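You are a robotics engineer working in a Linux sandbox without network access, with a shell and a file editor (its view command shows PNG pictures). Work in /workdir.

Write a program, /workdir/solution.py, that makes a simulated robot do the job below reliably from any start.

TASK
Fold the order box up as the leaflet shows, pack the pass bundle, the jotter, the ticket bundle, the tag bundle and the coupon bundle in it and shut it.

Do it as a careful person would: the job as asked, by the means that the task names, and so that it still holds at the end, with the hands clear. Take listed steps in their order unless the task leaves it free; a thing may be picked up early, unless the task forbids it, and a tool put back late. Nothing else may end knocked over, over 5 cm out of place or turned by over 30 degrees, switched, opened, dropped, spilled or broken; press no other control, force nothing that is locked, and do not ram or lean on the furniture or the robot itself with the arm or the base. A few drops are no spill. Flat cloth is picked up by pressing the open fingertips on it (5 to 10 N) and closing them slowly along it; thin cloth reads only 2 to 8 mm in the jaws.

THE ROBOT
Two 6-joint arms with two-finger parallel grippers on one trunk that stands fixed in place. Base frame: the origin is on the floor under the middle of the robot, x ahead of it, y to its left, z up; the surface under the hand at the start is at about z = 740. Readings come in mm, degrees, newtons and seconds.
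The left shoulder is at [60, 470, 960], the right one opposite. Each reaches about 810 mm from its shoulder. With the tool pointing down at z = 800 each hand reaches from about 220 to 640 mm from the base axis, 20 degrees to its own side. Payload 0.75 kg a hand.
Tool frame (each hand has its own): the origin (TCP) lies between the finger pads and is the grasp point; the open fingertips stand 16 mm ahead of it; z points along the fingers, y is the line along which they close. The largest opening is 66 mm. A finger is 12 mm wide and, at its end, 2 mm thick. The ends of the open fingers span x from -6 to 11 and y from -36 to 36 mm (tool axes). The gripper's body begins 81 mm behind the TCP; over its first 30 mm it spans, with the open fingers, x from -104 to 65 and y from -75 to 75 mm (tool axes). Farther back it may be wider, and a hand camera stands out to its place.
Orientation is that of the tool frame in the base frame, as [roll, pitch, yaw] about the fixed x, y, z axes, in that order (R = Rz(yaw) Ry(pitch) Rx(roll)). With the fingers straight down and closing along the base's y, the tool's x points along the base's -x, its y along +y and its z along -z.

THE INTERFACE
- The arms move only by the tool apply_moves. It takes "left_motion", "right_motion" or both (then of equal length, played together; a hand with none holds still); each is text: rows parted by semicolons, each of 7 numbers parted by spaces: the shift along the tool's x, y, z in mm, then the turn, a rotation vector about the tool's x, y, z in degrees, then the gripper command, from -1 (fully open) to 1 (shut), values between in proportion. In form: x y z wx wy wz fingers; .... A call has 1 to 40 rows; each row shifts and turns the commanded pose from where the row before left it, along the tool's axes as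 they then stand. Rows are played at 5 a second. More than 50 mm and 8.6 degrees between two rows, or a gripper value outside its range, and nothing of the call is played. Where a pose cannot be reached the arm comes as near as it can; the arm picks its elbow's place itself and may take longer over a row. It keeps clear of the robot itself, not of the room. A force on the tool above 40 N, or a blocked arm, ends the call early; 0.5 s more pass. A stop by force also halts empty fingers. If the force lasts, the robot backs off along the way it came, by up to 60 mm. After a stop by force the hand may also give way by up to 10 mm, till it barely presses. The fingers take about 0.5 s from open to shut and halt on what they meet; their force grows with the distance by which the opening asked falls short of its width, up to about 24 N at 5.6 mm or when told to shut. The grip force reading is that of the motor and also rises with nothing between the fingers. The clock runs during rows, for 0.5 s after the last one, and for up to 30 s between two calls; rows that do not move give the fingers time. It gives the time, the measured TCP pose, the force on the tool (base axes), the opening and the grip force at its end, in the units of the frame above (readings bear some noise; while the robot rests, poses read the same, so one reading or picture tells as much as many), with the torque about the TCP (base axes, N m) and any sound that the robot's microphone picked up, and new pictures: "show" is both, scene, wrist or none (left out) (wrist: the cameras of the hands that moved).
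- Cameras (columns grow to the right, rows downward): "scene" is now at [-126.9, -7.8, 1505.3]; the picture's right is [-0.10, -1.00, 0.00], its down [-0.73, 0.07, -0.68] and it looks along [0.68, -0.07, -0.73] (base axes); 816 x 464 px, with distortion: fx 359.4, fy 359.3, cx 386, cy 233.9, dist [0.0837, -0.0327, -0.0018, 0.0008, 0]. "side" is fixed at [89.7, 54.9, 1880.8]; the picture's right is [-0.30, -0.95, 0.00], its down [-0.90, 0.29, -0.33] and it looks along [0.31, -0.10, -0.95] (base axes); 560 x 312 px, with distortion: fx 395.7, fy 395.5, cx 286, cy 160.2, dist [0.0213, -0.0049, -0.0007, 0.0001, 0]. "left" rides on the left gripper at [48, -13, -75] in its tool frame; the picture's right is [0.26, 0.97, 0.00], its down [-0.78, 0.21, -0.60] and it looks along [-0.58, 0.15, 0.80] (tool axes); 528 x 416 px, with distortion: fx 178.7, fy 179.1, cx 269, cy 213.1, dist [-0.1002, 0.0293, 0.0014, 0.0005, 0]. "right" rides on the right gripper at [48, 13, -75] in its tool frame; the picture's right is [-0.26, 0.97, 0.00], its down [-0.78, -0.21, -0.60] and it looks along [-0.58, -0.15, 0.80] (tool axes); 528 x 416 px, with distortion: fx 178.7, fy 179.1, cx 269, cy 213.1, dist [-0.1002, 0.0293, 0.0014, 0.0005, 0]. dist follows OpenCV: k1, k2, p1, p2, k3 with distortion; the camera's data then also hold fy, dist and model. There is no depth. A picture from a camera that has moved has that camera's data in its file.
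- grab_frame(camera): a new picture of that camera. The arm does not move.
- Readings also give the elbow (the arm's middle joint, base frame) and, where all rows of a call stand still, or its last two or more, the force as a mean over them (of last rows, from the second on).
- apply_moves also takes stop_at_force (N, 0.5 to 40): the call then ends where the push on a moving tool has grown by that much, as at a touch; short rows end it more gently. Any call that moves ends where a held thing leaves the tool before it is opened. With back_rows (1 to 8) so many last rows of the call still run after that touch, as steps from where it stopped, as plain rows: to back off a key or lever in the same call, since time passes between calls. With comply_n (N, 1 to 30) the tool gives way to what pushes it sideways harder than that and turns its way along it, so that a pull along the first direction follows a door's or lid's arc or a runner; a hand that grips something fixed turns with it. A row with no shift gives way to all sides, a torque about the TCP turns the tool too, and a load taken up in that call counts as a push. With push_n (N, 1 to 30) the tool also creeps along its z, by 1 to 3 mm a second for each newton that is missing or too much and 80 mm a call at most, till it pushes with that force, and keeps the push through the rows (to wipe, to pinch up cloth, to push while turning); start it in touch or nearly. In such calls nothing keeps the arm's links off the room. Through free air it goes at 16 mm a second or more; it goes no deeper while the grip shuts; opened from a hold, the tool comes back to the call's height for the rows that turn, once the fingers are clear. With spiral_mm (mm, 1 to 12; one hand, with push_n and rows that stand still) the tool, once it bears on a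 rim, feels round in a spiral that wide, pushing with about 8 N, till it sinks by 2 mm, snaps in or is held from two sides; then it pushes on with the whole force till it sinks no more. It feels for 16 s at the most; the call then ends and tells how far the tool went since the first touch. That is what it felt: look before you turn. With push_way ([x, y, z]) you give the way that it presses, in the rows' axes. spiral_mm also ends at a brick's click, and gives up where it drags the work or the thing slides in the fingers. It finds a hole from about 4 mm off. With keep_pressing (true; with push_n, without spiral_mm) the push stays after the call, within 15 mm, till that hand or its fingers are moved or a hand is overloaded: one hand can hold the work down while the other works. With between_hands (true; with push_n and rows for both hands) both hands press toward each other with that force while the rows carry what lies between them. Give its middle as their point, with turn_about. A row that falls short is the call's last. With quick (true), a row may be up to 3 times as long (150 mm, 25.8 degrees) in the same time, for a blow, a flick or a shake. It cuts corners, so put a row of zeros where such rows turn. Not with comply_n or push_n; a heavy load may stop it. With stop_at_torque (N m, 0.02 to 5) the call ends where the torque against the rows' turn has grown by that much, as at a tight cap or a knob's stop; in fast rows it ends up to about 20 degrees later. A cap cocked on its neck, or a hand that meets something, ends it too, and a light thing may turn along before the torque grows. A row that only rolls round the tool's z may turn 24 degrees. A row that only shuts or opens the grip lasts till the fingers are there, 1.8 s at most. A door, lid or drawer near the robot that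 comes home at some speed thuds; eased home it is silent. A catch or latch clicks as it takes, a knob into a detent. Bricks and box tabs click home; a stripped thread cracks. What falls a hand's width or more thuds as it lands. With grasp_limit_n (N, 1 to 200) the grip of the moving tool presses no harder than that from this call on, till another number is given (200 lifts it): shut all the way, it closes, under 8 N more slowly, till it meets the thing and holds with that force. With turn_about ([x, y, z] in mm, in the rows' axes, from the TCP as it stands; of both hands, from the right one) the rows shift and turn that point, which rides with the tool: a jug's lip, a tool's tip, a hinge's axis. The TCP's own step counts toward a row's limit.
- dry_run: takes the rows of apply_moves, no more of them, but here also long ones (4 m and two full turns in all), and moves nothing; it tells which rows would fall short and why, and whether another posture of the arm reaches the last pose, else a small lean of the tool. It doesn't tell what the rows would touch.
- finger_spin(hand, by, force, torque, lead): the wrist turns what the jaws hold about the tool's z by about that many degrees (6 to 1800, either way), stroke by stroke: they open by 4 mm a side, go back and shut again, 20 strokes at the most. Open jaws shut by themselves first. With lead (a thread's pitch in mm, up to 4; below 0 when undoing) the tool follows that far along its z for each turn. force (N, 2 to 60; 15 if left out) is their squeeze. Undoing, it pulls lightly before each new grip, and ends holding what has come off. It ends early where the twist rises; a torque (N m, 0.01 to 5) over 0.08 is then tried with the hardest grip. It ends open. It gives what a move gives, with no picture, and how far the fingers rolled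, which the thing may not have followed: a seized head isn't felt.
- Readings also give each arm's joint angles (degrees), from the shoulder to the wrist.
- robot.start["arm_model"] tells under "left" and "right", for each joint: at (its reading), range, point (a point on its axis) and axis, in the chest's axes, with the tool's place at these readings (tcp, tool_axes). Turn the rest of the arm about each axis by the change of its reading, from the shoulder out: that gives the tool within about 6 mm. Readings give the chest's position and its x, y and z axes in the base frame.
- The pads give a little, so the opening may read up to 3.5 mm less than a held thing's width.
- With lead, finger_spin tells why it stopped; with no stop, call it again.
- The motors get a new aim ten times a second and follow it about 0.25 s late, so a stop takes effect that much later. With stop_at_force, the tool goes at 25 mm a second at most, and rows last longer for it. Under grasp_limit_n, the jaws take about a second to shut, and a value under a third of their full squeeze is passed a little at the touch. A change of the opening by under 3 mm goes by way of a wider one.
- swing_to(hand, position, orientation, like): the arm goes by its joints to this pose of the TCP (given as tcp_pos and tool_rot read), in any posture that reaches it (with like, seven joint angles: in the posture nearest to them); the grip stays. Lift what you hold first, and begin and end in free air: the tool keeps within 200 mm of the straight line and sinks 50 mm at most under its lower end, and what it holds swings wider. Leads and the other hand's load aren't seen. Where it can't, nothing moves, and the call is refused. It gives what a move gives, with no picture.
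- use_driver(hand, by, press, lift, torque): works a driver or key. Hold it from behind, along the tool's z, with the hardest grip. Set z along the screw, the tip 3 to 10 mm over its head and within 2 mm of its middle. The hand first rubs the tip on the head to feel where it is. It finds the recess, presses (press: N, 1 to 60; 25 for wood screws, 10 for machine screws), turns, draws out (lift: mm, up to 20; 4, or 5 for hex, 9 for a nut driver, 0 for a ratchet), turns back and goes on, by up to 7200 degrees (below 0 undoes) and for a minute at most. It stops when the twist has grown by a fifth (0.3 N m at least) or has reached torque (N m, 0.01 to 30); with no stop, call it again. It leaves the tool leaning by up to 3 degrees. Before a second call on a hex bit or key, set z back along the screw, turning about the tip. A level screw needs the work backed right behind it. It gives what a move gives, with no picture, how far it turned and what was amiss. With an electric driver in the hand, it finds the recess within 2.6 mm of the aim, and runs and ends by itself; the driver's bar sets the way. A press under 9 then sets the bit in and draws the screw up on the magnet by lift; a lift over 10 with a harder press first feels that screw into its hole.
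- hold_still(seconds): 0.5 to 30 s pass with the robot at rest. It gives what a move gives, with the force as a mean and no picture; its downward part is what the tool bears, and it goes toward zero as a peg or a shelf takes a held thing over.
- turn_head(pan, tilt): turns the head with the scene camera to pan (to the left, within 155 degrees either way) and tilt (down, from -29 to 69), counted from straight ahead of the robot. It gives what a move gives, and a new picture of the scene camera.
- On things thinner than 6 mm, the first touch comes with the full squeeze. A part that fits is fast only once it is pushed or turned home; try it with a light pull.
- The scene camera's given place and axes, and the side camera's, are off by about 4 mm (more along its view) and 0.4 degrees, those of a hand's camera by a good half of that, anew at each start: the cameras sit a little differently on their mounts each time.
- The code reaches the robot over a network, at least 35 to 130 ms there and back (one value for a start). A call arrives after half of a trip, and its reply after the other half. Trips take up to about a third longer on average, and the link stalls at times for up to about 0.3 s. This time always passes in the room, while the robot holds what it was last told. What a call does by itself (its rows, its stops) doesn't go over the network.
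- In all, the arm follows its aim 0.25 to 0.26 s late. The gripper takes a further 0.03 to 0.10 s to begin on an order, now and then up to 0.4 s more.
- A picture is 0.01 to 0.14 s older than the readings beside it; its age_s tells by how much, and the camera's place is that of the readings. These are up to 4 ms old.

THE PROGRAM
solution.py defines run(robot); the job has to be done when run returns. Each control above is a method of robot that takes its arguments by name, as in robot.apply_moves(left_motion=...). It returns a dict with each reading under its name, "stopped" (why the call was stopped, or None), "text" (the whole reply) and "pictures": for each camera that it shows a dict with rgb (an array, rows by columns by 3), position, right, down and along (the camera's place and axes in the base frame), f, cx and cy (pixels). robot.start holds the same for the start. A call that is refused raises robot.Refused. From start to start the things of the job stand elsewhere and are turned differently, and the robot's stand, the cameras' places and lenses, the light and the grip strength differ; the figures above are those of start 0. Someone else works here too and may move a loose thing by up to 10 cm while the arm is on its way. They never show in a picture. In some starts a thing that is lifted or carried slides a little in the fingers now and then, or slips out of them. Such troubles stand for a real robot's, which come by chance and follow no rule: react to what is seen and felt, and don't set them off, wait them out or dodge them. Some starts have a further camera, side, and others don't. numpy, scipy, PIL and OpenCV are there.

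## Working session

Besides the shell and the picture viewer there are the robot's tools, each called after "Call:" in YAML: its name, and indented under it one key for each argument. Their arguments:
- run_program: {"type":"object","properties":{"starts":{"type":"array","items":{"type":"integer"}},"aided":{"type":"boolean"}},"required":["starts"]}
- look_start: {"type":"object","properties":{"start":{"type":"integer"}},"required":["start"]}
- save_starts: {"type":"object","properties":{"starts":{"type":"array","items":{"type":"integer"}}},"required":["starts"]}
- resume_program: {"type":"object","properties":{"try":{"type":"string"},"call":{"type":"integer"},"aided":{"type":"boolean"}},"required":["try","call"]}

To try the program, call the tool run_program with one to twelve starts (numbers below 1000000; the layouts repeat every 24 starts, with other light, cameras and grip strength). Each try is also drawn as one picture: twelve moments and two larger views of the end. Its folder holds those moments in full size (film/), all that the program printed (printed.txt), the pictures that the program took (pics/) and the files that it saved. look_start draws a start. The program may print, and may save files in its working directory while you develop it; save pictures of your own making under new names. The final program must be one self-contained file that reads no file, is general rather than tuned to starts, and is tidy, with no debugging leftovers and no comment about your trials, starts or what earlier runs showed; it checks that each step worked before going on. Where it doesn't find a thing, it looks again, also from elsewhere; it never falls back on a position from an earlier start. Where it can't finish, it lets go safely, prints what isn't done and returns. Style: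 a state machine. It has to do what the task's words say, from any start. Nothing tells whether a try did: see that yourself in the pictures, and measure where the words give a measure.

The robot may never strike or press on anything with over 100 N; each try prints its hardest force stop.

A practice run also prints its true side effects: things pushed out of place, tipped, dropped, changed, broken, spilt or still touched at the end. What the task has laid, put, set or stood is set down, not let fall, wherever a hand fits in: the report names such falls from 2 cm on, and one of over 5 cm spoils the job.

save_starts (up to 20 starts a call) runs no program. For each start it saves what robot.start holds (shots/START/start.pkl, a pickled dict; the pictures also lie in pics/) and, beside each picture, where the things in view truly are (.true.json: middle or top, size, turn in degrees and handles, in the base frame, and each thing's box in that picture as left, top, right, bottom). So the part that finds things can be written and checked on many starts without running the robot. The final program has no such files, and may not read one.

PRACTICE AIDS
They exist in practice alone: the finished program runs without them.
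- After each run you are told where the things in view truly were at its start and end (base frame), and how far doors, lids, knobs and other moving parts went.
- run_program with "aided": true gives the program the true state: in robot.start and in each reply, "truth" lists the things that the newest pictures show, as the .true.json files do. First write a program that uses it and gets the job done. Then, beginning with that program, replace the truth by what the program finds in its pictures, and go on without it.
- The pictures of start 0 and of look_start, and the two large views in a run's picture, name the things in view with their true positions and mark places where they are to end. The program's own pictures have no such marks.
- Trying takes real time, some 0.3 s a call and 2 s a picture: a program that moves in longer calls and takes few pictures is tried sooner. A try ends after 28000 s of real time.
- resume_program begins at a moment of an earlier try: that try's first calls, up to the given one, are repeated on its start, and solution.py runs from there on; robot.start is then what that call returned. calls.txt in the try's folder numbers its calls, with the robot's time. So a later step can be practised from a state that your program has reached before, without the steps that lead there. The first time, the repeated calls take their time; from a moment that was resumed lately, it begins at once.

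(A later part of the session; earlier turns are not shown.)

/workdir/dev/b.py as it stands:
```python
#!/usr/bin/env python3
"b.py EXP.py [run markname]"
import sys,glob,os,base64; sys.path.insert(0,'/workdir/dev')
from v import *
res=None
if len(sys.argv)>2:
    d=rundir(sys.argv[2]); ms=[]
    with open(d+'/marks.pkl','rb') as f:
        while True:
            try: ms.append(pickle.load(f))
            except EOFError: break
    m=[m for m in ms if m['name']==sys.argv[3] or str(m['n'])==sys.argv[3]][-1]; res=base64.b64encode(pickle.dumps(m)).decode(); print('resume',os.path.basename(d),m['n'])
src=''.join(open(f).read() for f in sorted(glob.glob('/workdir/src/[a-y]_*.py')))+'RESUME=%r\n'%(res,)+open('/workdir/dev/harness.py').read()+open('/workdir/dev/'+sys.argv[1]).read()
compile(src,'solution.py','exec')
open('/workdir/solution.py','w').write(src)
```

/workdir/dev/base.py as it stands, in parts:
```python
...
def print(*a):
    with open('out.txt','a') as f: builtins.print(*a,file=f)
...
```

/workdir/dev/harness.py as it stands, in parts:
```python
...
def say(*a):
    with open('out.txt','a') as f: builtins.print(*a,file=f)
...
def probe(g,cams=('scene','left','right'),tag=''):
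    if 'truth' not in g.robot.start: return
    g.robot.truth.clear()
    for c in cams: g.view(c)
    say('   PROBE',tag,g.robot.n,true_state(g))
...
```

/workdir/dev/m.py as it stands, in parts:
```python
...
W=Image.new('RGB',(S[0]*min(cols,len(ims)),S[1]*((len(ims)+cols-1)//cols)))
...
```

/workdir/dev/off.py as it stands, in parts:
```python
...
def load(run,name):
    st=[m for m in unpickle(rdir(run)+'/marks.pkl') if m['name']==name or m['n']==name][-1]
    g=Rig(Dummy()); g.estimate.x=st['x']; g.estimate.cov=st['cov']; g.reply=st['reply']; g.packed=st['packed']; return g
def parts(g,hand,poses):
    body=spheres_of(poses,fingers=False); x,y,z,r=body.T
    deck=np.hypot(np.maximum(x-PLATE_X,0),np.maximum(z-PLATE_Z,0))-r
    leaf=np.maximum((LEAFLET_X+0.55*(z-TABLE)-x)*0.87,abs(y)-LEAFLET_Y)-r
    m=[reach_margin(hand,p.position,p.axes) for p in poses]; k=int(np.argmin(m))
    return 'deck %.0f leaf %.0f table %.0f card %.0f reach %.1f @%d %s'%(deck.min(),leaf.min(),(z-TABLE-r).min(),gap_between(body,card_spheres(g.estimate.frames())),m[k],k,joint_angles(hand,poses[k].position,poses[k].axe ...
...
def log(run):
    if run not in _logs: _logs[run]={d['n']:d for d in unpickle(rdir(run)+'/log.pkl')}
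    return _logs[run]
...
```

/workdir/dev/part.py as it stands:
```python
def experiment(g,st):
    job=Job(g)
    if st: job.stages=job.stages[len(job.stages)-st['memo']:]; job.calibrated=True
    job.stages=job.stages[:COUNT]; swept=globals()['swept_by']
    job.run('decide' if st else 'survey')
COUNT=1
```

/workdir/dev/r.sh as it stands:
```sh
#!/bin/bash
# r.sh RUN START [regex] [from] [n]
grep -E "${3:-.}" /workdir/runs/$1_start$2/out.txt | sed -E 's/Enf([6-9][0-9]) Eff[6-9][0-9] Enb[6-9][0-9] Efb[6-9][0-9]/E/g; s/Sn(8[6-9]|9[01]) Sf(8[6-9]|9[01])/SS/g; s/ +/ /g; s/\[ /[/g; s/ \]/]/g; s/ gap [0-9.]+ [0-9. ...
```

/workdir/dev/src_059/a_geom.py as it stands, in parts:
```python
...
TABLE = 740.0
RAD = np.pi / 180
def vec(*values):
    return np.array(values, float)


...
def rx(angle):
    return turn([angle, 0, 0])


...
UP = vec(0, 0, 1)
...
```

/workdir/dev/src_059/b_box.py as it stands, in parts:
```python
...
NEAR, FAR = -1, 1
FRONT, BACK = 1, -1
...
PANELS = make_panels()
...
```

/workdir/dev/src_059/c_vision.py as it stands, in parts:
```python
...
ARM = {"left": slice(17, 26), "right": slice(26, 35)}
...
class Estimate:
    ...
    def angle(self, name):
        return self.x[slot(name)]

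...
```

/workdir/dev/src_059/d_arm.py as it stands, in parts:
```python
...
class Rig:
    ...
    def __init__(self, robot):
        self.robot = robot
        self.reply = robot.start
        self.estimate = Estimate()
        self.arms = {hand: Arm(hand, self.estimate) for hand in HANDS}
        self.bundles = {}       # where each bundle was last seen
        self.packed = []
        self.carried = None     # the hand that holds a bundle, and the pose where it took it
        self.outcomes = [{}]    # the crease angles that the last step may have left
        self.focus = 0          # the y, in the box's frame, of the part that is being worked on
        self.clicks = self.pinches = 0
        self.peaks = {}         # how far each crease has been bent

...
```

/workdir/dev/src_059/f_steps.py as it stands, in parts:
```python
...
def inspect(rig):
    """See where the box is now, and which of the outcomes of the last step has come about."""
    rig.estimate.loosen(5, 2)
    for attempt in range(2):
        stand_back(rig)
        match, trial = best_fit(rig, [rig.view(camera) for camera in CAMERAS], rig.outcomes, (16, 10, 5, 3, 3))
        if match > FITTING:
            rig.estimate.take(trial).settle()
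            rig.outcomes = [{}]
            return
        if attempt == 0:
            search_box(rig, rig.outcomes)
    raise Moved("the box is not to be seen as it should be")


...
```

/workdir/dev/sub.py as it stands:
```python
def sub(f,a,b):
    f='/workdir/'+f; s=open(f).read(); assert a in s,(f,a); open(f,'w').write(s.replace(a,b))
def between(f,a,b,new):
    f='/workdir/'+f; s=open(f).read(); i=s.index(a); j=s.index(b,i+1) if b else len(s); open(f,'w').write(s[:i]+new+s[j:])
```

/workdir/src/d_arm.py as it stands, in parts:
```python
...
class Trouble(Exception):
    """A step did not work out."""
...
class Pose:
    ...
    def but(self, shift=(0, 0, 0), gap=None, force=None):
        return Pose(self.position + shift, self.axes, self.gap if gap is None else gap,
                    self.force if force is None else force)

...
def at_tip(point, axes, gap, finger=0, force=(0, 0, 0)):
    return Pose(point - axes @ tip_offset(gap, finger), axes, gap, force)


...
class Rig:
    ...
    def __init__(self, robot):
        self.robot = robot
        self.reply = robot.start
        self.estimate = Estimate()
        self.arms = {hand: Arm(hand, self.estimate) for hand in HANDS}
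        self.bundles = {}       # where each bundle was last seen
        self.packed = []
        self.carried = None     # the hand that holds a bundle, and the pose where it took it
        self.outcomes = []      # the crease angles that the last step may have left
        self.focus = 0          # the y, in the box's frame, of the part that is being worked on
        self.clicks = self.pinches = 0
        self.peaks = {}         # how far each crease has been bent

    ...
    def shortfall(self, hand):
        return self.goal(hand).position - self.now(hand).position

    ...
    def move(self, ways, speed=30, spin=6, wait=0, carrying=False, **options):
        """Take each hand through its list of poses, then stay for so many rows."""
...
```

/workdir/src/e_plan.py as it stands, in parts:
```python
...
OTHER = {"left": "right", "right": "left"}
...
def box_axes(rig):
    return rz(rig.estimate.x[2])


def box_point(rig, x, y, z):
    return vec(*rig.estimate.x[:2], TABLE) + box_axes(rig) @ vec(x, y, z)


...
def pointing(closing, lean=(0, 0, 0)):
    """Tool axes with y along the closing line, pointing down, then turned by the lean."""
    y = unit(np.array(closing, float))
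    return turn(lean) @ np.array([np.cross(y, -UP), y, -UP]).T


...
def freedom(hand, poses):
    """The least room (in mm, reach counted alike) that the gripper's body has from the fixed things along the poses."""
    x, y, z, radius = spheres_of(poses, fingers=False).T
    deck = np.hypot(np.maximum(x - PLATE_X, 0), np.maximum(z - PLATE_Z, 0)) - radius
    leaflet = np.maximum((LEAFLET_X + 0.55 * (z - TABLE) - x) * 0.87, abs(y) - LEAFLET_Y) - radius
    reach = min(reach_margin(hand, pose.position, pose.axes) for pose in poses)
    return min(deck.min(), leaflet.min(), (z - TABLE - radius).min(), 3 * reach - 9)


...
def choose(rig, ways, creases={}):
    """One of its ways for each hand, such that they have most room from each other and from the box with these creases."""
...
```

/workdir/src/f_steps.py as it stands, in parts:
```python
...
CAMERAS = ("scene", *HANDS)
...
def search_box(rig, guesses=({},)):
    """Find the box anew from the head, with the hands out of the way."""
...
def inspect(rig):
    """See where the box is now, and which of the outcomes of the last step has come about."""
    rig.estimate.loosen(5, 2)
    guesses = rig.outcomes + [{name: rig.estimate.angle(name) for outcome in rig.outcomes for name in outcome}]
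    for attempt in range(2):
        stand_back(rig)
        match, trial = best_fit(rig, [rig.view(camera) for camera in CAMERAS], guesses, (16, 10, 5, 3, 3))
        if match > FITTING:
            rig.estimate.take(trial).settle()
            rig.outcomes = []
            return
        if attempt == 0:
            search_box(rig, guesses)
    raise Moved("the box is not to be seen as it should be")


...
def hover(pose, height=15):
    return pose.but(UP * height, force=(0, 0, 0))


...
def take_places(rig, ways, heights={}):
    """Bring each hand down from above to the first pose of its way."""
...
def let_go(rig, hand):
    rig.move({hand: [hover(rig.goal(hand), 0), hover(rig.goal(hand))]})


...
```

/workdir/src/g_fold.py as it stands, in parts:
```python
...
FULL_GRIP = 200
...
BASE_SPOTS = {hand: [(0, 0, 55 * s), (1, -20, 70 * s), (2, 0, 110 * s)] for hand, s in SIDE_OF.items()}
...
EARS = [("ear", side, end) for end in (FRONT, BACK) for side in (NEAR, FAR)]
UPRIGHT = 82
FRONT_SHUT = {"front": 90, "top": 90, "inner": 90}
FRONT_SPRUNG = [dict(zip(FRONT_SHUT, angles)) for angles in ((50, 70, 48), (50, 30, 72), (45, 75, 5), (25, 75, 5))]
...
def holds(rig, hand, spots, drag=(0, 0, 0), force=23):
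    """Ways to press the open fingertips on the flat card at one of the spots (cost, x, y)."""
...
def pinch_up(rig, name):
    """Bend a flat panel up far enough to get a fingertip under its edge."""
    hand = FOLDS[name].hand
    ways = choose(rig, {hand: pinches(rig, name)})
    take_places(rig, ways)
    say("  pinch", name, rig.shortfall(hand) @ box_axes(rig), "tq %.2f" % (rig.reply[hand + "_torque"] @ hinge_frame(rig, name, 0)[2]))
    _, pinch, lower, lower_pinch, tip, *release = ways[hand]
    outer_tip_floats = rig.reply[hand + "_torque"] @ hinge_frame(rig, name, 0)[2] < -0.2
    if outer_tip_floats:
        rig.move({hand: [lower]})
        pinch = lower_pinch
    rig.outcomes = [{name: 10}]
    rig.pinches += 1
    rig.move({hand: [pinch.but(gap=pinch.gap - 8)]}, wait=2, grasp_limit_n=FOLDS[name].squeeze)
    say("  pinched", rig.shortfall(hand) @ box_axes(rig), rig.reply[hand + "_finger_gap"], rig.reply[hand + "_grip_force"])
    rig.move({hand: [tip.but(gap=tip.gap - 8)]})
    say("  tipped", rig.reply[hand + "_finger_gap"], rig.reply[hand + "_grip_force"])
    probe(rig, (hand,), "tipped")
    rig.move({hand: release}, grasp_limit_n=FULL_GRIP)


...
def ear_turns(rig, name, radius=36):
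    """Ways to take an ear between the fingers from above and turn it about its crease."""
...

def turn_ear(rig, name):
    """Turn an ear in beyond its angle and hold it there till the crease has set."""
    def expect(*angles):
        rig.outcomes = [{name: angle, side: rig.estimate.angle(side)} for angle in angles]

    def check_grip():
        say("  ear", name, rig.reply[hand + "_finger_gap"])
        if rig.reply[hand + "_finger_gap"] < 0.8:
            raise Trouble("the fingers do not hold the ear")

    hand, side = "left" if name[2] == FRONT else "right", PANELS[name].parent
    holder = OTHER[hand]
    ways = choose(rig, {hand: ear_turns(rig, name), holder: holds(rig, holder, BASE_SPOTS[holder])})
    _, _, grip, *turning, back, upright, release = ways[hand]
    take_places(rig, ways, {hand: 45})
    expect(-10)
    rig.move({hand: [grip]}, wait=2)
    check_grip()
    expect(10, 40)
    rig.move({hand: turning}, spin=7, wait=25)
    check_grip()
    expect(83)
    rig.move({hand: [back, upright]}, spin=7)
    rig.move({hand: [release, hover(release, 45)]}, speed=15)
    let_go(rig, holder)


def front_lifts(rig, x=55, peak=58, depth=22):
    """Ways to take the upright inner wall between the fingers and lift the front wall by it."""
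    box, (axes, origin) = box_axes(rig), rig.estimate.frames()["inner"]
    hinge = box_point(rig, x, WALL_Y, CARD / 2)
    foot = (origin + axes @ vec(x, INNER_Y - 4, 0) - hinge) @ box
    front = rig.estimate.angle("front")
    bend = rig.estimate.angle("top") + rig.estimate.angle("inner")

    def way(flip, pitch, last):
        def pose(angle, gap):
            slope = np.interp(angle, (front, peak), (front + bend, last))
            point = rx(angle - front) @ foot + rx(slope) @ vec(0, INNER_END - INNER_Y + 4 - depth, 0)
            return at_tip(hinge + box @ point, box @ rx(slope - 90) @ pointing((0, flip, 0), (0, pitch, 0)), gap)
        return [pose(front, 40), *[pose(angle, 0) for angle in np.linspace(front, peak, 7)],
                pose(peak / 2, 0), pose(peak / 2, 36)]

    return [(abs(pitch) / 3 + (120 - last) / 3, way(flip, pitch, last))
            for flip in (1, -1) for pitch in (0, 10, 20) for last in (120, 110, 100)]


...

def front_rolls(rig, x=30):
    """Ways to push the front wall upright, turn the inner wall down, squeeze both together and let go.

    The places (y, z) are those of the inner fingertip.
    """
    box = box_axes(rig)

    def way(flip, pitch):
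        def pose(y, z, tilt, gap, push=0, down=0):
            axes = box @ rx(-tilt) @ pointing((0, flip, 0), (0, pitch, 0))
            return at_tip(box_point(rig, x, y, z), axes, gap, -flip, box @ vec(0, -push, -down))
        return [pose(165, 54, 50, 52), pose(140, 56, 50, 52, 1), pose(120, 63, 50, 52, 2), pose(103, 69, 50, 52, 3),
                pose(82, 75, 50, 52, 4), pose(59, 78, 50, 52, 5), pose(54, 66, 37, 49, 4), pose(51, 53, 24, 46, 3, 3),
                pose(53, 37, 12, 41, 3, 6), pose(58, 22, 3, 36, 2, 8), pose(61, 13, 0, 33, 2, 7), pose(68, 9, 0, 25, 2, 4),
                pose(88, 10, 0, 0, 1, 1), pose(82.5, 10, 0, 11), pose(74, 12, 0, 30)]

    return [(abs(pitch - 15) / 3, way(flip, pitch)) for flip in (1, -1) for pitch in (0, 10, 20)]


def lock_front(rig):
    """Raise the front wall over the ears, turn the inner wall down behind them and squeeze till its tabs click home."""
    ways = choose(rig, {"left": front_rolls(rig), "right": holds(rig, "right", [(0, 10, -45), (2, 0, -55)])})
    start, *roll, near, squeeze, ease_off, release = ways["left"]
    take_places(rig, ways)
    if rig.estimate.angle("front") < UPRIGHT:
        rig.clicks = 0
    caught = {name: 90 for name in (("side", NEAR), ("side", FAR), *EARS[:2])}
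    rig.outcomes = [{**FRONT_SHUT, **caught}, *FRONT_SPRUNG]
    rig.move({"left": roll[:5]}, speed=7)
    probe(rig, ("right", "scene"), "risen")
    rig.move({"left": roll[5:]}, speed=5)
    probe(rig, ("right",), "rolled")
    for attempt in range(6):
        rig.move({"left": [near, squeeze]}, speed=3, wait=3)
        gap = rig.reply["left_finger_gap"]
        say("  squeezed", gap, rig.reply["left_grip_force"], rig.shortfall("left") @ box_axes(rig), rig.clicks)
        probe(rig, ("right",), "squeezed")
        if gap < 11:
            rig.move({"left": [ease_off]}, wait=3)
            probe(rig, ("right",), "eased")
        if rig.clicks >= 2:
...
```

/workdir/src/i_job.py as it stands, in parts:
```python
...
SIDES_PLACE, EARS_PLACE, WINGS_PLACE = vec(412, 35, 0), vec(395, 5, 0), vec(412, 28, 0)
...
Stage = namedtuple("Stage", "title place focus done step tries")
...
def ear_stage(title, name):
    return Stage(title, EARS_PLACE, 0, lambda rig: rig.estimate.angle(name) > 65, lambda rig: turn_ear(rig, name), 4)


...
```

```bash
cd /workdir && for s in 26 29 32 34; do echo "-- $s"; dev/r.sh 061 $s "." 1 500 | sed -n '/MARK crease the front/,/MARK lock/p' | grep -v "confirm\|fit\|lifted" | cut -c1-110 | sed 's/Sn[0-9]* \|Sf[0-9]* \|PROBE//g' | tail -n +3 | tr '\n' ';'; echo; done; cat > dev/u.py <<'E'
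exec(open('/workdir/dev/off.py').read())
for run,n in (('61:31',298),('61:31',340),('61:26',None)):
    g=load(run,"crease the front wall's top")
    if n: g.estimate.x=log(run)[n]['x']
    print(run,g.estimate.x[:3],g.estimate.x[ARM['left']])
    for c,p in front_rolls(g): print('  ',round(c),parts(g,'left',p))
E
python3 dev/u.py; python3 dev/m.py runs/061_start24 279r 281r 283r; cp pics/m.png pics/m1.png;  python3 dev/m.py runs/061_start30 276r 280r 282r; python3 -c "
from PIL import Image
a,b=Image.open('/workdir/pics/m1.png'),Image.open('/workdir/pics/m.png'); W=Image.new('RGB',(max(a.width,b.width),a.height+b.height)); W.paste(a,(0,0)); W.paste(b,(0,a.height)); W.save('/workdir/pics/m.png')"
```

```text
-- 26
 choose [-8.6 14.8 30.5];  risen 206 || (396 8 2) F91 T66 I6 E;  rolled 208 || (397 7 2) F90 T98 I52 E; squeezed 8.4 27.0 [2.5 2.9 1.5] 0;  squeezed 210 || (397 7 1) F90 T71 I109 E;211 t399 l tip [28.1 85.5 8.6] err [-2. -2.6 -1.4] 0.5 F [3.7 -5.6 -3.7] gap 11.5 0.8 ['heard: click, click'];  eased 212 || (397 7 1) F90 T83 I96 E; clicks 2;== MARK lock the front wall call 219 t 407.1 (394 3 1.0) F90 T81 I91 SS E || (397 6 1) F90 T84 I96 E;
-- 29
 choose [-7.9 14. 24.9];  risen 259 || (396 6 0) F91 T68 Eff97 Enb79 Efb84;260 t468 l tip [22.7 72.3 8.] err [-7.2 -5.5 -5.] 1.3 F [5.6 -7.9 0.4] gap 42.2 20.5 stopped in row 14 (left h;  rolled 262 || (396 6 0) F88 T89 I50 E; squeezed 38.1 19.3 [3.3 2. 4.4] 0;  squeezed 264 || (401 17 1) F87 T86 I56 E; squeezed 37.7 18.1 [2.4 0.9 3.4] 0;  squeezed 266 || (403 18 1) F87 T84 I58 E; squeezed 37.1 21.8 [1.3 0.2 3.3] 0;  squeezed 268 || (404 19 1) F87 T81 I61 E; squeezed 36.4 20.9 [1. 0.7 3.2] 0;  squeezed 270 || (404 18 2) F87 T79 I64 E; squeezed 36.0 18.7 [1.1 0.7 3.3] 0;  squeezed 272 || (404 17 2) F87 T76 I68 E; squeezed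 35.7 18.2 [0.5 0.8 3.1] 0;  squeezed 274 || (405 17 1) F87 T74 I70 E; clicks 0;278 t488 l tip [26.3 101.5 59.2] err [-2.7 11.8 -71.4] 6.2 F [4.9 -3.7 0.2] gap 34.0 19.8 stopped in row 2 (le; TROUBLE 278 inspect stopped in row 2 (left hand): the force on the tool passed its limit at 40 N (the reading; choose [11.7 20. 71.1]; choose [2.1 14.7 23.5];  risen 306 || (391 3 2) F90 T60 I47 E;  rolled 308 || (391 3 2) F88 T89 I65 E; squeezed 18.4 15.4 [7. 5.9 4.2] 0;  squeezed 310 || (391 3 1) F89 T78 I91 E; squeezed 13.3 15.1 [5.2 4. 3.8] 0;  squeezed 312 || (391 3 1) F89 T71 I103 E; squeezed 8.5 17.1 [4.4 2.2 4.5] 0;  squeezed 314 || (391 2 1) F90 T71 I109 E;315 t536 l tip [24.5 86.8 6.8] err [-5.4 -1.4 -3.2] 0.8 F [2.6 -5.7 -4.7] gap 11.2 0.6 ['heard: click, click'];  eased 316 || (391 2 1) F90 T84 I97 E; clicks 2;== MARK lock the front wall call 323 t 543.7 (393 4 1.3) F90 T73 I94 SS E || (391 2 1) F90 T84 I95 E;
-- 32
 choose [-7.3 14.9 21.3];  risen 242 || (394 0 -1) F91 T69 I4 E;  rolled 244 || (394 0 -1) F90 T98 I52 E; squeezed 25.6 15.8 [3.6 9.8 2.5] 0;  squeezed 246 || (394 0 -1) F89 T96 I64 E; squeezed 21.6 16.6 [3.7 7.8 2.4] 0;  squeezed 248 || (394 0 -1) F89 T85 I80 E; squeezed 19.8 17.2 [4.8 6.8 3.4] 0;  squeezed 250 || (393 0 -1) F89 T81 I86 E; squeezed 16.6 16.4 [3.9 6. 3.9] 0;  squeezed 252 || (393 -1 -1) F89 T75 I96 E; squeezed 9.4 19.8 [2.3 2.9 3.9] 0;  squeezed 254 || (394 -1 -1) F90 T69 I109 E;255 t468 l tip [27.7 86. 6.6] err [-2.3 -2.1 -3.4] 0.7 F [10.7 -10.6 -4.8] gap 11.5 0.4 ['heard: click, click';  eased 256 || (394 -1 -1) F90 T83 I97 E; clicks 2;== MARK lock the front wall call 263 t 476.0 (400 -1 -0.9) F90 T76 I93 E || (393 -1 -1) F90 T83 I96 ;
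-- 34
 choose [-7.2 15.5 24.5];  risen 312 || (398 0 0) F91 T67 I4 E;313 t553 l tip [28.3 75. 8.1] err [-1.7 -2.4 -4.9] 0.5 F [8.4 -10. -1.8] gap 36.7 0.6 stopped in row 14 (left ;  rolled 315 || (398 0 1) F90 T98 I53 E; squeezed 8.2 28.4 [2. 0.6 -1.1] 0;  squeezed 317 || (399 -1 0 tilt1) F90 T71 I110 E;  eased 319 || (400 2 0) F90 T70 I109 E; squeezed 8.2 23.9 [1.6 -0.1 -0.4] 0;  squeezed 321 || (403 -1 0) F90 T68 I112 E;  eased 323 || (405 4 0) F90 T70 I109 E; squeezed 8.2 25.3 [0.6 -0.1 0.4] 0;  squeezed 325 || (407 -1 0) F90 T70 I110 E;  eased 327 || (407 2 0) F90 T70 I108 E; squeezed 8.2 25.2 [3.5 1.7 -0.3] 0;  squeezed 329 || (407 -2 0) F90 T77 I103 E;330 t571 l tip [30.8 89.6 12.3] err [0.7 1.6 2.3] 0.2 F [6.4 -5.9 -3.6] gap 11.3 0.4 ['heard: click, click'];  eased 331 || (408 1 0) F90 T81 I98 E; clicks 2;== MARK lock the front wall call 342 t 582.9 (404 -1 0.4) F91 T75 I116 SS E || (408 1 0) F90 T81 I98 E;
61:31 [400.8  -3.1  -0.1] [-1.3  0.3 -0.1  2.6 -1.5  0.8 -1.  -0.2  0.3]
   5 deck 181 leaf 96 table 34 card -3 reach 18.0 @10 [-47.  52.  63.   0.  65. -47.]
   2 deck 200 leaf 72 table 33 card -4 reach 11.0 @10 [-44.  59.  50.  -7.  78. -42.]
   2 deck 220 leaf 50 table 29 card -7 reach 0.3 @10 [-41.  70.  30. -13.  95. -41.]
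   5 deck 130 leaf 134 table 34 card -3 reach -1.1 @6 [ -36.   38.   94.  -53.   38. -176.]
   2 deck 155 leaf 116 table 33 card -4 reach -4.8 @6 [ -34.   43.   84.  -48.   52. -180.]
   2 deck 182 leaf 99 table 31 card -7 reach -2.1 @6 [-32.  49.  72. -46.  66. 177.]
61:31 [396.3   6.   -0.5] [-1.3  0.3 -0.2  2.6 -1.5  0.8 -1.1 -0.3  0.4]
   5 deck 177 leaf 98 table 34 card -14 reach 19.9 @10 [-46.  50.  67.   0.  63. -46.]
   2 deck 197 leaf 75 table 33 card -14 reach 13.5 @10 [-44.  56.  55.  -7.  76. -41.]
   2 deck 216 leaf 52 table 29 card -15 reach 4.3 @10 [-41.  66.  39. -13.  91. -39.]
   5 deck 127 leaf 137 table 34 card -14 reach 1.2 @6 [ -36.   37.   96.  -54.   38. -174.]
   2 deck 152 leaf 119 table 33 card -14 reach -2.9 @6 [ -33.   41.   86.  -49.   52. -178.]
   2 deck 179 leaf 101 table 31 card -15 reach -3.8 @6 [-31.  48.  75. -46.  66. 179.]
61:26 [395.2   6.8   1. ] [-0.1 -0.2  0.2 -1.8 -1.3  0.8 -0.1  0.5  0.2]
   5 deck 171 leaf 106 table 34 card 7 reach 20.5 @10 [-46.  49.  69.   0.  62. -47.]
   2 deck 190 leaf 82 table 33 card 6 reach 14.5 @10 [-44.  55.  57.  -7.  75. -42.]
   2 deck 209 leaf 59 table 29 card 4 reach 6.0 @10 [-41.  64.  42. -13.  89. -40.]
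   5 deck 119 leaf 144 table 34 card 7 reach 1.0 @6 [ -36.   36.   97.  -55.   36. -174.]
   2 deck 144 leaf 125 table 33 card 6 reach -3.0 @6 [ -33.   40.   88.  -50.   50. -178.]
   2 deck 170 leaf 108 table 31 card 4 reach -3.9 @6 [-32.  47.  77. -47.  64. 179.]
no none
```

View /workdir/pics/m.png

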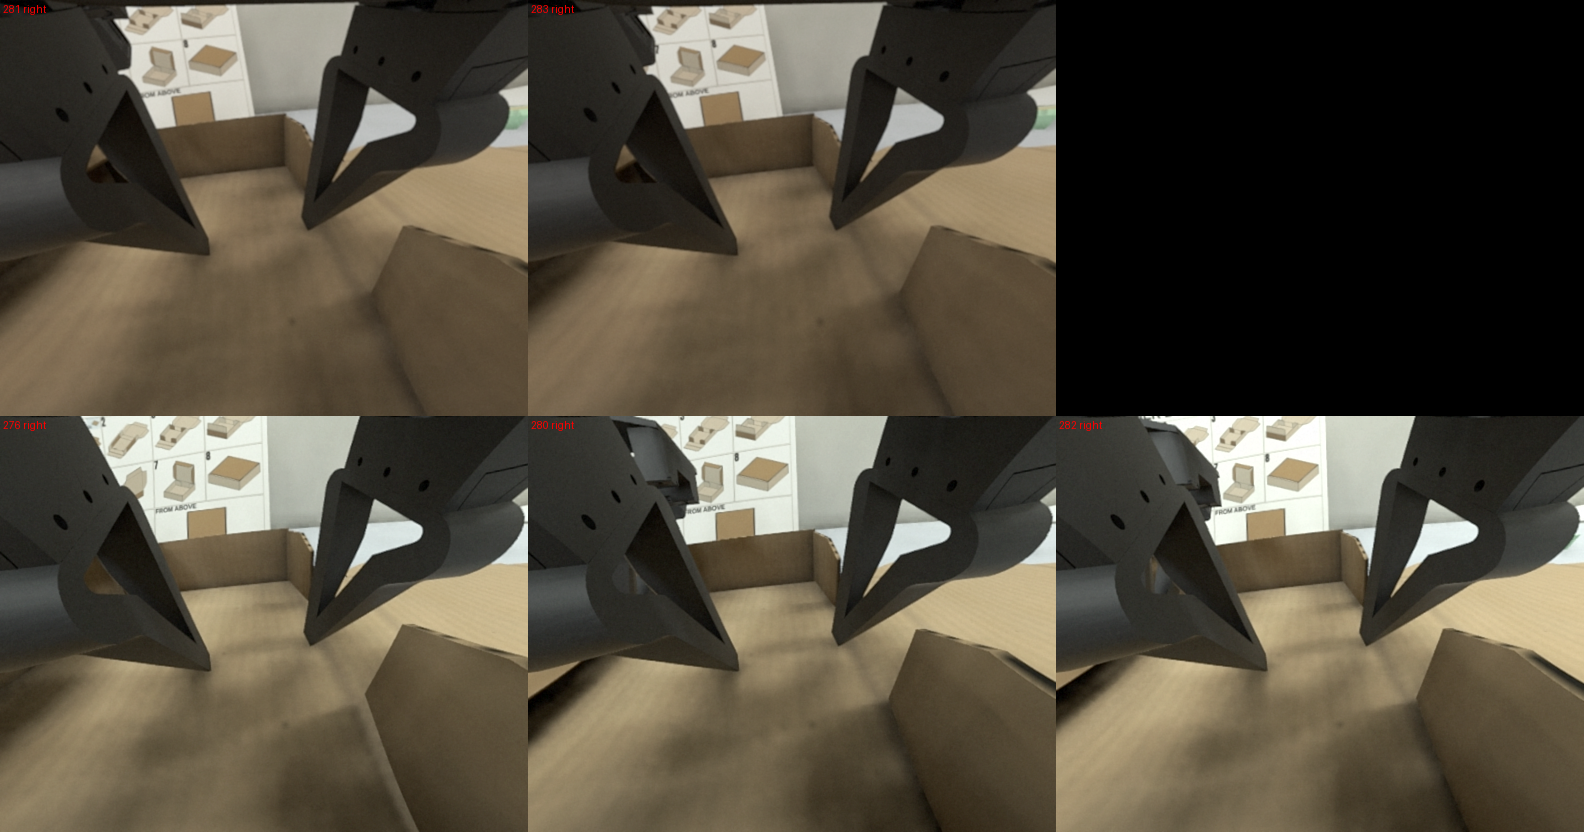

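```bash
cd /workdir && python3 dev/l.py 61:34 313 332 | grep " l tip" | cut -c1-150; echo; python3 dev/l.py 61:26 207 213 | grep " l tip" | cut -c1-150; python3 - <<'E'
exec(open('/workdir/dev/off.py').read())
for r,ns in (('61:34',(315,317,319,321,323,325,327,329,331)),('61:26',(210,212)),('61:32',(254,256))):
    for n in ns:
        t=log(r)[n]['truth']; th={x['name']:x for x in (t['things'] if isinstance(t,dict) else t)}
        F,T,I=(th['order box '+k]['now'] for k in ('front wall','wall top','inner wall'))
        print(r,n,F,T,I,'tab y %.1f z %.1f'%(91.5+51*np.cos(F*RAD)+6.7*np.cos((F+T)*RAD)+51.7*np.cos((F+T+I)*RAD),1.5+51*np.sin(F*RAD)+6.7*np.sin((F+T)*RAD)+51.7*np.sin((F+T+I)*RAD)),th['order box']['centre'])
E
grep -h "MARK crease the front" runs/061_start{24,29,30,31,32,34}/out.txt | cut -c1-60
```

```text
313 t553 l tip [28.3 75.   8.1] err [-1.7 -2.4 -4.9] z [-0.3 -0.  -0.9] F [  8.4 -10.   -1.8] gap 36.7 /33 0.6 stopped in row 14 (left hand): the held
316 t557 l tip [28.  87.4 11.1] err [-2.  -0.6  1.1] z [-0.3  0.  -0.9] F [ 7.3 -7.5 -4.7] gap 8.2 /0 28.4  
318 t558 l tip [31.2 90.5 13.2] err [1.2 2.5 3.2] z [-0.3 -0.  -0.9] F [ 8.5 -8.6 -4.7] gap 11.3 /11 0.2  
320 t561 l tip [28.4 88.  10.4] err [-1.6  0.1  0.4] z [-0.3 -0.  -0.9] F [ 9.1 -9.1 -2.1] gap 8.2 /0 23.9  
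322 t563 l tip [30.2 91.8 13.8] err [0.3 3.7 3.8] z [-0.3  0.  -0.9] F [ 3.4 -3.  -2.2] gap 10.5 /11 0.0  
324 t566 l tip [29.3 88.   9.6] err [-0.6  0.1 -0.4] z [-0.3 -0.  -0.9] F [  9.1 -10.   -5.1] gap 8.2 /0 25.3  
326 t567 l tip [32.  90.  15.5] err [2.  2.  5.5] z [-0.3 -0.  -0.9] F [-3.1  2.2 -2.4] gap 11.3 /11 0.0  
328 t570 l tip [26.5 86.3 10.3] err [-3.5 -1.7  0.3] z [-0.3 -0.  -0.9] F [ 8.1 -8.7 -2.9] gap 8.2 /0 25.2  
330 t571 l tip [30.8 89.6 12.3] err [0.7 1.6 2.3] z [-0.3 -0.  -0.9] F [ 6.4 -5.9 -3.6] gap 11.3 /11 0.4  heard: click, click
332 t572 l tip [30.9 91.3 14.1] err [0.9 2.2 2.1] z [-0.3  0.  -0.9] F [ 7.7 -6.2 -4.4] gap 30.4 /30 0.1  

207 t395 l tip [26.3 73.6  8.9] err [-3.7 -3.9 -4.1] z [-0.3  0.  -0.9] F [-6.6  7.   4.7] gap 33.6 /33 2.4  
209 t397 l tip [27.6 85.1  8.5] err [-2.5 -2.9 -1.5] z [-0.3  0.  -0.9] F [ 8.5 -8.  -1.6] gap 8.4 /0 27.0  
211 t399 l tip [28.1 85.5  8.6] err [-2.  -2.6 -1.4] z [-0.3  0.  -0.9] F [ 3.7 -5.6 -3.7] gap 11.5 /11 0.8  heard: click, click
213 t400 l tip [31.  89.7  9.5] err [ 1.   0.7 -2.5] z [-0.3  0.  -0.9] F [ 2.  -2.  -2.4] gap 30.4 /30 0.1  
61:34 315 90.3 98.2 52.6 tab y 59.6 z 6.2 [398.0, 0.0, 741.0]
61:34 317 90.0 70.6 109.6 tab y 85.4 z 3.0 [399.0, -1.0, 743.0]
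61:34 319 89.8 69.6 108.6 tab y 83.6 z 3.2 [400.0, 2.0, 742.0]
61:34 321 90.1 68.4 111.7 tab y 85.4 z 3.3 [403.0, -1.0, 742.0]
61:34 323 89.8 69.6 108.9 tab y 83.9 z 3.2 [405.0, 4.0, 742.0]
61:34 325 90.0 70.3 109.8 tab y 85.3 z 3.1 [407.0, -1.0, 742.0]
61:34 327 89.8 69.8 108.3 tab y 83.5 z 3.2 [407.0, 2.0, 741.0]
61:34 329 89.7 77.1 103.3 tab y 85.3 z 2.3 [407.0, -2.0, 742.0]
61:34 331 89.5 81.3 97.8 tab y 84.1 z 1.9 [408.0, 1.0, 741.0]
61:26 210 89.9 71.3 108.8 tab y 85.2 z 3.0 [397.0, 7.0, 741.0]
61:26 212 89.5 83.2 96.3 tab y 84.4 z 1.7 [397.0, 7.0, 741.0]
61:32 254 89.9 69.4 109.3 tab y 84.1 z 3.2 [394.0, -1.0, 741.0]
61:32 256 89.5 82.9 96.6 tab y 84.4 z 1.7 [394.0, -1.0, 741.0]
== MARK crease the front wall's top call 260 t 462.8 (402 6 
== MARK crease the front wall's top call 240 t 431.0 (397 8 
== MARK crease the front wall's top call 258 t 467.1 (397 5 
== MARK crease the front wall's top call 279 t 525.0 (402 -1
== MARK crease the front wall's top call 223 t 415.4 (401 2 
== MARK crease the front wall's top call 293 t 515.3 (395 1 
```

```bash
cd /workdir && python3 dev/l.py 61:24 275 283 | grep " l tip" | cut -c1-150; python3 dev/l.py 61:29 255 263 | grep " l tip" | cut -c1-150;  python3 dev/m.py runs/061_start24 279s crop=300,150,500,310 cols=1; cp pics/m.png pics/m1.png;  python3 dev/m.py runs/061_start30 277s crop=300,150,500,310 cols=1; python3 -c "
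from PIL import Image
a,b=Image.open('/workdir/pics/m1.png'),Image.open('/workdir/pics/m.png'); W=Image.new('RGB',(a.width+b.width,a.height)); W.paste(a,(0,0)); W.paste(b,(a.width,0)); W.save('/workdir/pics/m.png')"
```

```text
276 t491 l tip [ 30.3 181.9  32.6] err [ 0.4  0.2 -1.6] z [-0.3 -0.7 -0.6] F [-4.7  1.7  3.5] gap 52.0 /52 0.1  
277 t496 l tip [35.1 86.2 53.3] err [ 5.2 10.4 -4.7] z [-0.3 -0.7 -0.6] F [-11.5  19.    4.8] gap 56.8 /52 14.3  
280 t500 l tip [35.7 72.4 36. ] err [ 5.6 -4.7 23. ] z [-0.3 -0.  -0.9] F [-8.9 13.3 28.4] gap 44.7 /33 28.0  
282 t502 l tip [35.5 72.  35.1] err [  5.  -15.4  25.4] z [-0.3 -0.  -0.9] F [ 9.3 -9.8 12. ] gap 44.5 /0 26.5  
256 t459 l tip [ 30.9 181.   34.2] err [ 0.9 -0.8  0.2] z [-0.3 -0.7 -0.6] F [-3.2  1.1  1.2] gap 52.0 /52 0.1  
257 t464 l tip [31.  76.4 58.7] err [1.  0.6 0.7] z [-0.3 -0.7 -0.6] F [-9.1 14.7  6.5] gap 52.7 /52 1.2  
260 t468 l tip [22.7 72.3  8. ] err [-7.2 -5.5 -5. ] z [-0.3  0.  -0.9] F [ 5.6 -7.9  0.4] gap 42.2 /33 20.5 stopped in row 14 (left hand): the held t
263 t470 l tip [26.6 85.9  5.7] err [-3.3 -2.  -4.4] z [-0.3 -0.  -0.9] F [  8.7 -10.9  -5.3] gap 38.1 /0 19.3  
```

View /workdir/pics/m.png

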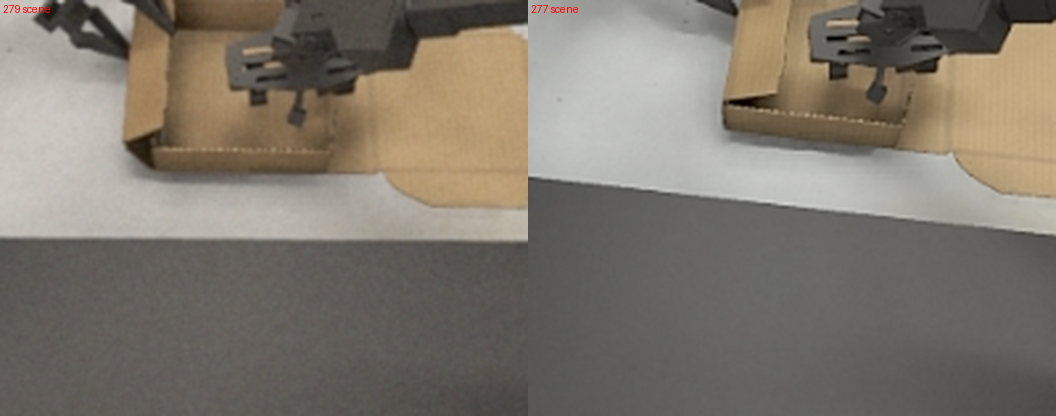

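```bash
cd /workdir && cat > dev/u.py <<'E'
exec(open('/workdir/dev/sub.py').read())
between('src/g_fold.py','def front_rolls',None,'''def front_rolls(rig, x=30):
    """Ways to push the front wall upright, turn the inner wall down, squeeze both together and let go.

    The places (y, z) are those of the inner fingertip.
    """
    box = box_axes(rig)

    def way(flip, pitch):
        def pose(y, z, tilt, gap, push=0, down=0):
            axes = box @ rx(-tilt) @ pointing((0, flip, 0), (0, pitch, 0))
            return at_tip(box_point(rig, x, y, z), axes, gap, -flip, box @ vec(0, -push, -down))
        return [pose(170, 48, 50, 44), pose(145, 50, 50, 44, 1), pose(125, 57, 50, 44, 2), pose(108, 63, 50, 44, 3),
                pose(87, 69, 50, 44, 4), pose(64, 72, 50, 44, 5), pose(55, 62, 37, 47, 4), pose(52, 51, 24, 45, 3, 3),
                pose(55, 39, 12, 39, 3, 4), pose(61, 29, 3, 32, 2, 4), pose(68, 23, 0, 25, 2, 3), pose(88, 21, 0, 0, 1, 1),
                pose(68, 11, 0, 25, 2, 2), pose(88, 10, 0, 0, 1, 1), pose(61, 14, 0, 56)]

    return [(abs(pitch - 10) / 3, way(flip, pitch)) for flip in (1, -1) for pitch in (0, 10, 20)]


def lock_front(rig):
    """Raise the front wall over the ears, turn the inner wall down behind them and squeeze till its tabs click home."""
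    ways = choose(rig, {"left": front_rolls(rig), "right": holds(rig, "right", [(0, 10, -45), (2, 0, -55)])}, FRONT_SHUT)
    _, *roll, high_open, high, low_open, low, release = ways["left"]
    take_places(rig, ways)
    if rig.estimate.angle("front") < UPRIGHT:
        rig.clicks = 0
    caught = {name: 90 for name in (("side", NEAR), ("side", FAR), *EARS[:2])}
    rig.outcomes = [{**FRONT_SHUT, **caught}, *FRONT_SPRUNG]
    rig.move({"left": roll[:5]}, speed=7)
    probe(rig, ("right",), "risen")
    rig.move({"left": roll[5:]}, speed=5)
    probe(rig, ("right",), "rolled")
    for opened, squeeze in [(high_open, high)] + [(low_open, low)] * 9:
        rig.move({"left": [opened, squeeze]}, speed=3, wait=5, grasp_limit_n=FULL_GRIP)
        gap = rig.reply["left_finger_gap"]
        say("  squeezed", gap, rig.reply["left_grip_force"], rig.shortfall("left") @ box_axes(rig), rig.clicks)
        probe(rig, ("right",), "squeezed")
        if gap < 11:
            draw = squeeze.but(-4 * UP, force=squeeze.force - 6 * UP)
            rig.move({"left": [draw]}, wait=2, grasp_limit_n=7)
            probe(rig, ("right",), "drawn")
            rig.move({"left": [draw.but(gap=13)]}, wait=2, grasp_limit_n=FULL_GRIP)
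            probe(rig, ("right",), "eased")
        if rig.clicks >= 2 or gap > 33:
            break
    say("  clicks", rig.clicks)
    rig.move({"left": [release]}, wait=2)
    rig.move({"left": [hover(release, 60)]}, speed=10)
    let_go(rig, "right")


''')
sub('src/e_plan.py','(z - TABLE - radius).min(), 3 * reach - 9)','(z - TABLE - radius).min(), 3 * reach - 9, 8 * reach - 24)')
# pinch: no deeper tilt where a second crease lies beside the first
sub('src/g_fold.py','''    if outer_tip_floats:
''','''    if outer_tip_floats and name != "top":
''')
# outcomes
sub('src/f_steps.py','''    guesses = rig.outcomes + [{name: rig.estimate.angle(name) for outcome in rig.outcomes for name in outcome}]
''','')
sub('src/f_steps.py','for camera in CAMERAS], guesses, (16','for camera in CAMERAS], rig.outcomes, (16')
sub('src/f_steps.py','search_box(rig, guesses)\n    raise','search_box(rig, rig.outcomes)\n    raise')
sub('src/f_steps.py','rig.outcomes = []\n','rig.outcomes = [{}]\n')
sub('src/d_arm.py','self.outcomes = []      #','self.outcomes = [{}]    #')
between('src/g_fold.py','def turn_ear','def front_lifts','''def turn_ear(rig, name):
    """Turn an ear in beyond its angle and hold it there till the crease has set.

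    An ear is hard to see against the card behind it, so the fingers' opening tells where it is.
    """
    def expect(angle):
        rig.outcomes = [{name: angle, side: rig.estimate.angle(side)}]

    def check_grip():
        say("  ear", name, rig.reply[hand + "_finger_gap"])
        if rig.reply[hand + "_finger_gap"] < 0.8:
            raise Trouble("the fingers do not hold the ear")

    hand, side = "left" if name[2] == FRONT else "right", PANELS[name].parent
    holder = OTHER[hand]
    ways = choose(rig, {hand: ear_turns(rig, name), holder: holds(rig, holder, BASE_SPOTS[holder])})
    _, _, grip, *turning, back, upright, release = ways[hand]
    take_places(rig, ways, {hand: 45})
    expect((max(rig.estimate.angle(name), -20) + 70) % 150 - 25)
    rig.move({hand: [grip]}, wait=2)
    check_grip()
    expect(20)
    rig.move({hand: turning}, spin=7, wait=25)
    check_grip()
    expect(83)
    rig.peaks[name] = 145
    rig.move({hand: [back, upright]}, spin=7)
    rig.move({hand: [release, hover(release, 45)]}, speed=15)
    let_go(rig, holder)


''')
sub('src/i_job.py','''    return Stage(title, EARS_PLACE, 0, lambda rig: rig.estimate.angle(name) > 65, lambda rig: turn_ear(rig, name), 4)''','''    return Stage(title, EARS_PLACE, 0, lambda rig: name in rig.peaks, lambda rig: turn_ear(rig, name), 6)''')
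E
python3 dev/u.py; python3 dev/b.py part.py 61:30 "crease the front wall's top"
```

```text
resume 061_start30 258
```

Call:
resume_program:
  try: "061_start30"
  call: 258
  aided: true

```text
start 30: the program ran to its end; ended at 534 s after 43 calls; force stops 0; side effects: none; picture: runs/062_start30/film.png
truly, at the start (base frame, mm): order box middle [417.0, 192.0, 741.0], turned 154.0 degrees; pass bundle middle [350.0, 456.0, 748.0], turned 51.0 degrees; order box inside top [417.0, 190.0, 743.0], turned 154.0 degrees; jotter middle [517.0, 429.0, 748.0], turned 168.0 degrees; ticket bundle middle [469.0, -415.0, 748.0], turned -30.0 degrees; tag bundle middle [267.0, -333.0, 748.0], turned -48.0 degrees; coupon bundle middle [407.0, -212.0, 748.0], turned 78.0 degrees; order box front wall middle [470.0, 297.0, 741.0], turned to -0.0 degrees (shut 90.0, open 0.0); order box wall top middle [483.0, 323.0, 741.0], turned to -0.0 degrees (shut 90.0, open 0.0); order box inner wall middle [495.0, 348.0, 741.0], turned to -0.0 degrees (shut 90.0, open 0.0); order box left lid wing middle [414.0, -66.0, 741.0], turned to 0.0 degrees (shut 90.0, open 0.0); order box left front ear middle [579.0, 243.0, 741.0], turned to -0.0 degrees (shut 90.0, open 0.0); order box right front ear middle [360.0, 351.0, 741.0], turned to -0.0 degrees (shut 90.0, open 0.0); order box lid flap middle [267.0, -110.0, 741.0], turned to 0.0 degrees (shut 90.0, open 0.0); order box left side middle [527.0, 137.0, 741.0], turned to 0.0 degrees (shut 90.0, open 0.0); order box right side middle [308.0, 246.0, 741.0], turned to 0.0 degrees (shut 90.0, open 0.0)
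truly, at the end (base frame, mm): order box middle [404.0, 2.0, 741.0], turned 180.0 degrees; pass bundle middle [350.0, 456.0, 748.0], turned 51.0 degrees; order box inside top [404.0, 0.0, 743.0], turned 180.0 degrees; jotter middle [513.0, 460.0, 748.0], turned 179.0 degrees; ticket bundle middle [469.0, -431.0, 748.0], turned 5.0 degrees; tag bundle middle [329.0, -431.0, 748.0], turned 8.0 degrees; coupon bundle middle [573.0, -351.0, 748.0], turned 13.0 degrees; order box lid flap middle [403.0, -335.0, 742.0], turned to 0.5 degrees (shut 90.0, open 0.0); order box right lid wing middle [291.0, -231.0, 742.0], turned to 0.4 degrees (shut 90.0, open 0.0); order box lid middle [403.0, -228.0, 741.0], turned to -0.0 degrees (shut 90.0, open 0.0); order box left lid wing middle [515.0, -232.0, 742.0], turned to 0.4 degrees (shut 90.0, open 0.0); order box wall top middle [404.0, 90.0, 793.0], turned to 82.5 degrees (shut 90.0, open 0.0); order box right back ear middle [336.0, -91.0, 767.0], turned to 81.3 degrees (shut 90.0, open 0.0); order box right front ear middle [337.0, 90.0, 767.0], turned to 89.6 degrees (shut 90.0, open 0.0); order box back wall middle [404.0, -116.0, 741.0], turned to 0.0 degrees (shut 90.0, open 0.0); order box front wall middle [405.0, 93.0, 767.0], turned to 89.5 degrees (shut 90.0, open 0.0)
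truly, parts that move: order box front wall turns from 90 (shut) to 0 (open) degrees: -0 at the start, -0.2 to 90.7 on the way, 89.5 at the end; order box wall top turns from 90 (shut) to 0 (open) degrees: -0 at the start, -0 to 118.6 on the way, 82.5 at the end; order box inner wall turns from 90 (shut) to 0 (open) degrees: -0 at the start, -0 to 109.1 on the way, 96.6 at the end; order box left lid wing turns from 90 (shut) to 0 (open) degrees: 0 at the start, 0 to 0.4 on the way, 0.4 at the end; order box left front ear turns from 90 (shut) to 0 (open) degrees: -0 at the start, -39.2 to 144.3 on the way, 89.6 at the end; order box right front ear turns from 90 (shut) to 0 (open) degrees: -0 at the start, -32.8 to 147.1 on the way, 89.6 at the end; order box lid flap turns from 90 (shut) to 0 (open) degrees: 0 at the start, 0 to 0.5 on the way, 0.5 at the end; order box left side turns from 90 (shut) to 0 (open) degrees: 0 at the start, 0 to 149.5 on the way, 90.2 at the end
```

```bash
cd /workdir && cat > dev/f.sh <<'E'
#!/bin/bash
# f.sh RUN START: the front lock in short
/workdir/dev/r.sh $1 $2 "." 1 900 | sed -n "${3:-1},/MARK lock/p" | grep -v "confirm\|fit" | sed -E 's/ S[nf][0-9]+| SS| E[nf][fb]-?[0-9]+| E\b|PROBE| [0-9]+ \|\|//g; s/^[0-9]+ t[0-9]+ (. tip \[[^]]*\]).*(heard.*|stopped.{55}).*/\1 \2/' | cut -c1-120 | tr '\n' ';'; echo
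E
chmod +x dev/f.sh; dev/f.sh 062 30; python3 dev/b.py part.py 61:24 "crease the front wall's top"
```

```text
 choose [13.3 17.3 29.1];  lifted (402 6 0) F50 T49 I3; choose [16. 14.9 21.];  risen (402 5 0) F91 T64 I7;l tip [31. 74.6 33.5] stopped in row 10 (left hand): the held thing left the tool; t;  rolled (402 4 0) F90 T98 I34; squeezed 18.7 33.1 [3.3 7.4 -4.3] 0;  squeezed (402 3 0) F90 T98 I61; squeezed 18.7 28.0 [4.2 8.2 -3.7] 0;  squeezed (403 2 0) F89 T84 I81; squeezed 8.3 31.7 [4.3 3.8 1.] 0;  squeezed (405 2 0) F90 T71 I109;l tip [25.8 84.4 5.9] heard: click, click'];  drawn (405 2 0) F90 T82 I98;  eased (405 2 0) F90 T82 I97; clicks 2;== MARK lock the front wall call 300 t 528.5 (399 1 -0.2) F91 T74 I117 || (404 2 0) F90 T82 I97;
resume 061_start24 260
```

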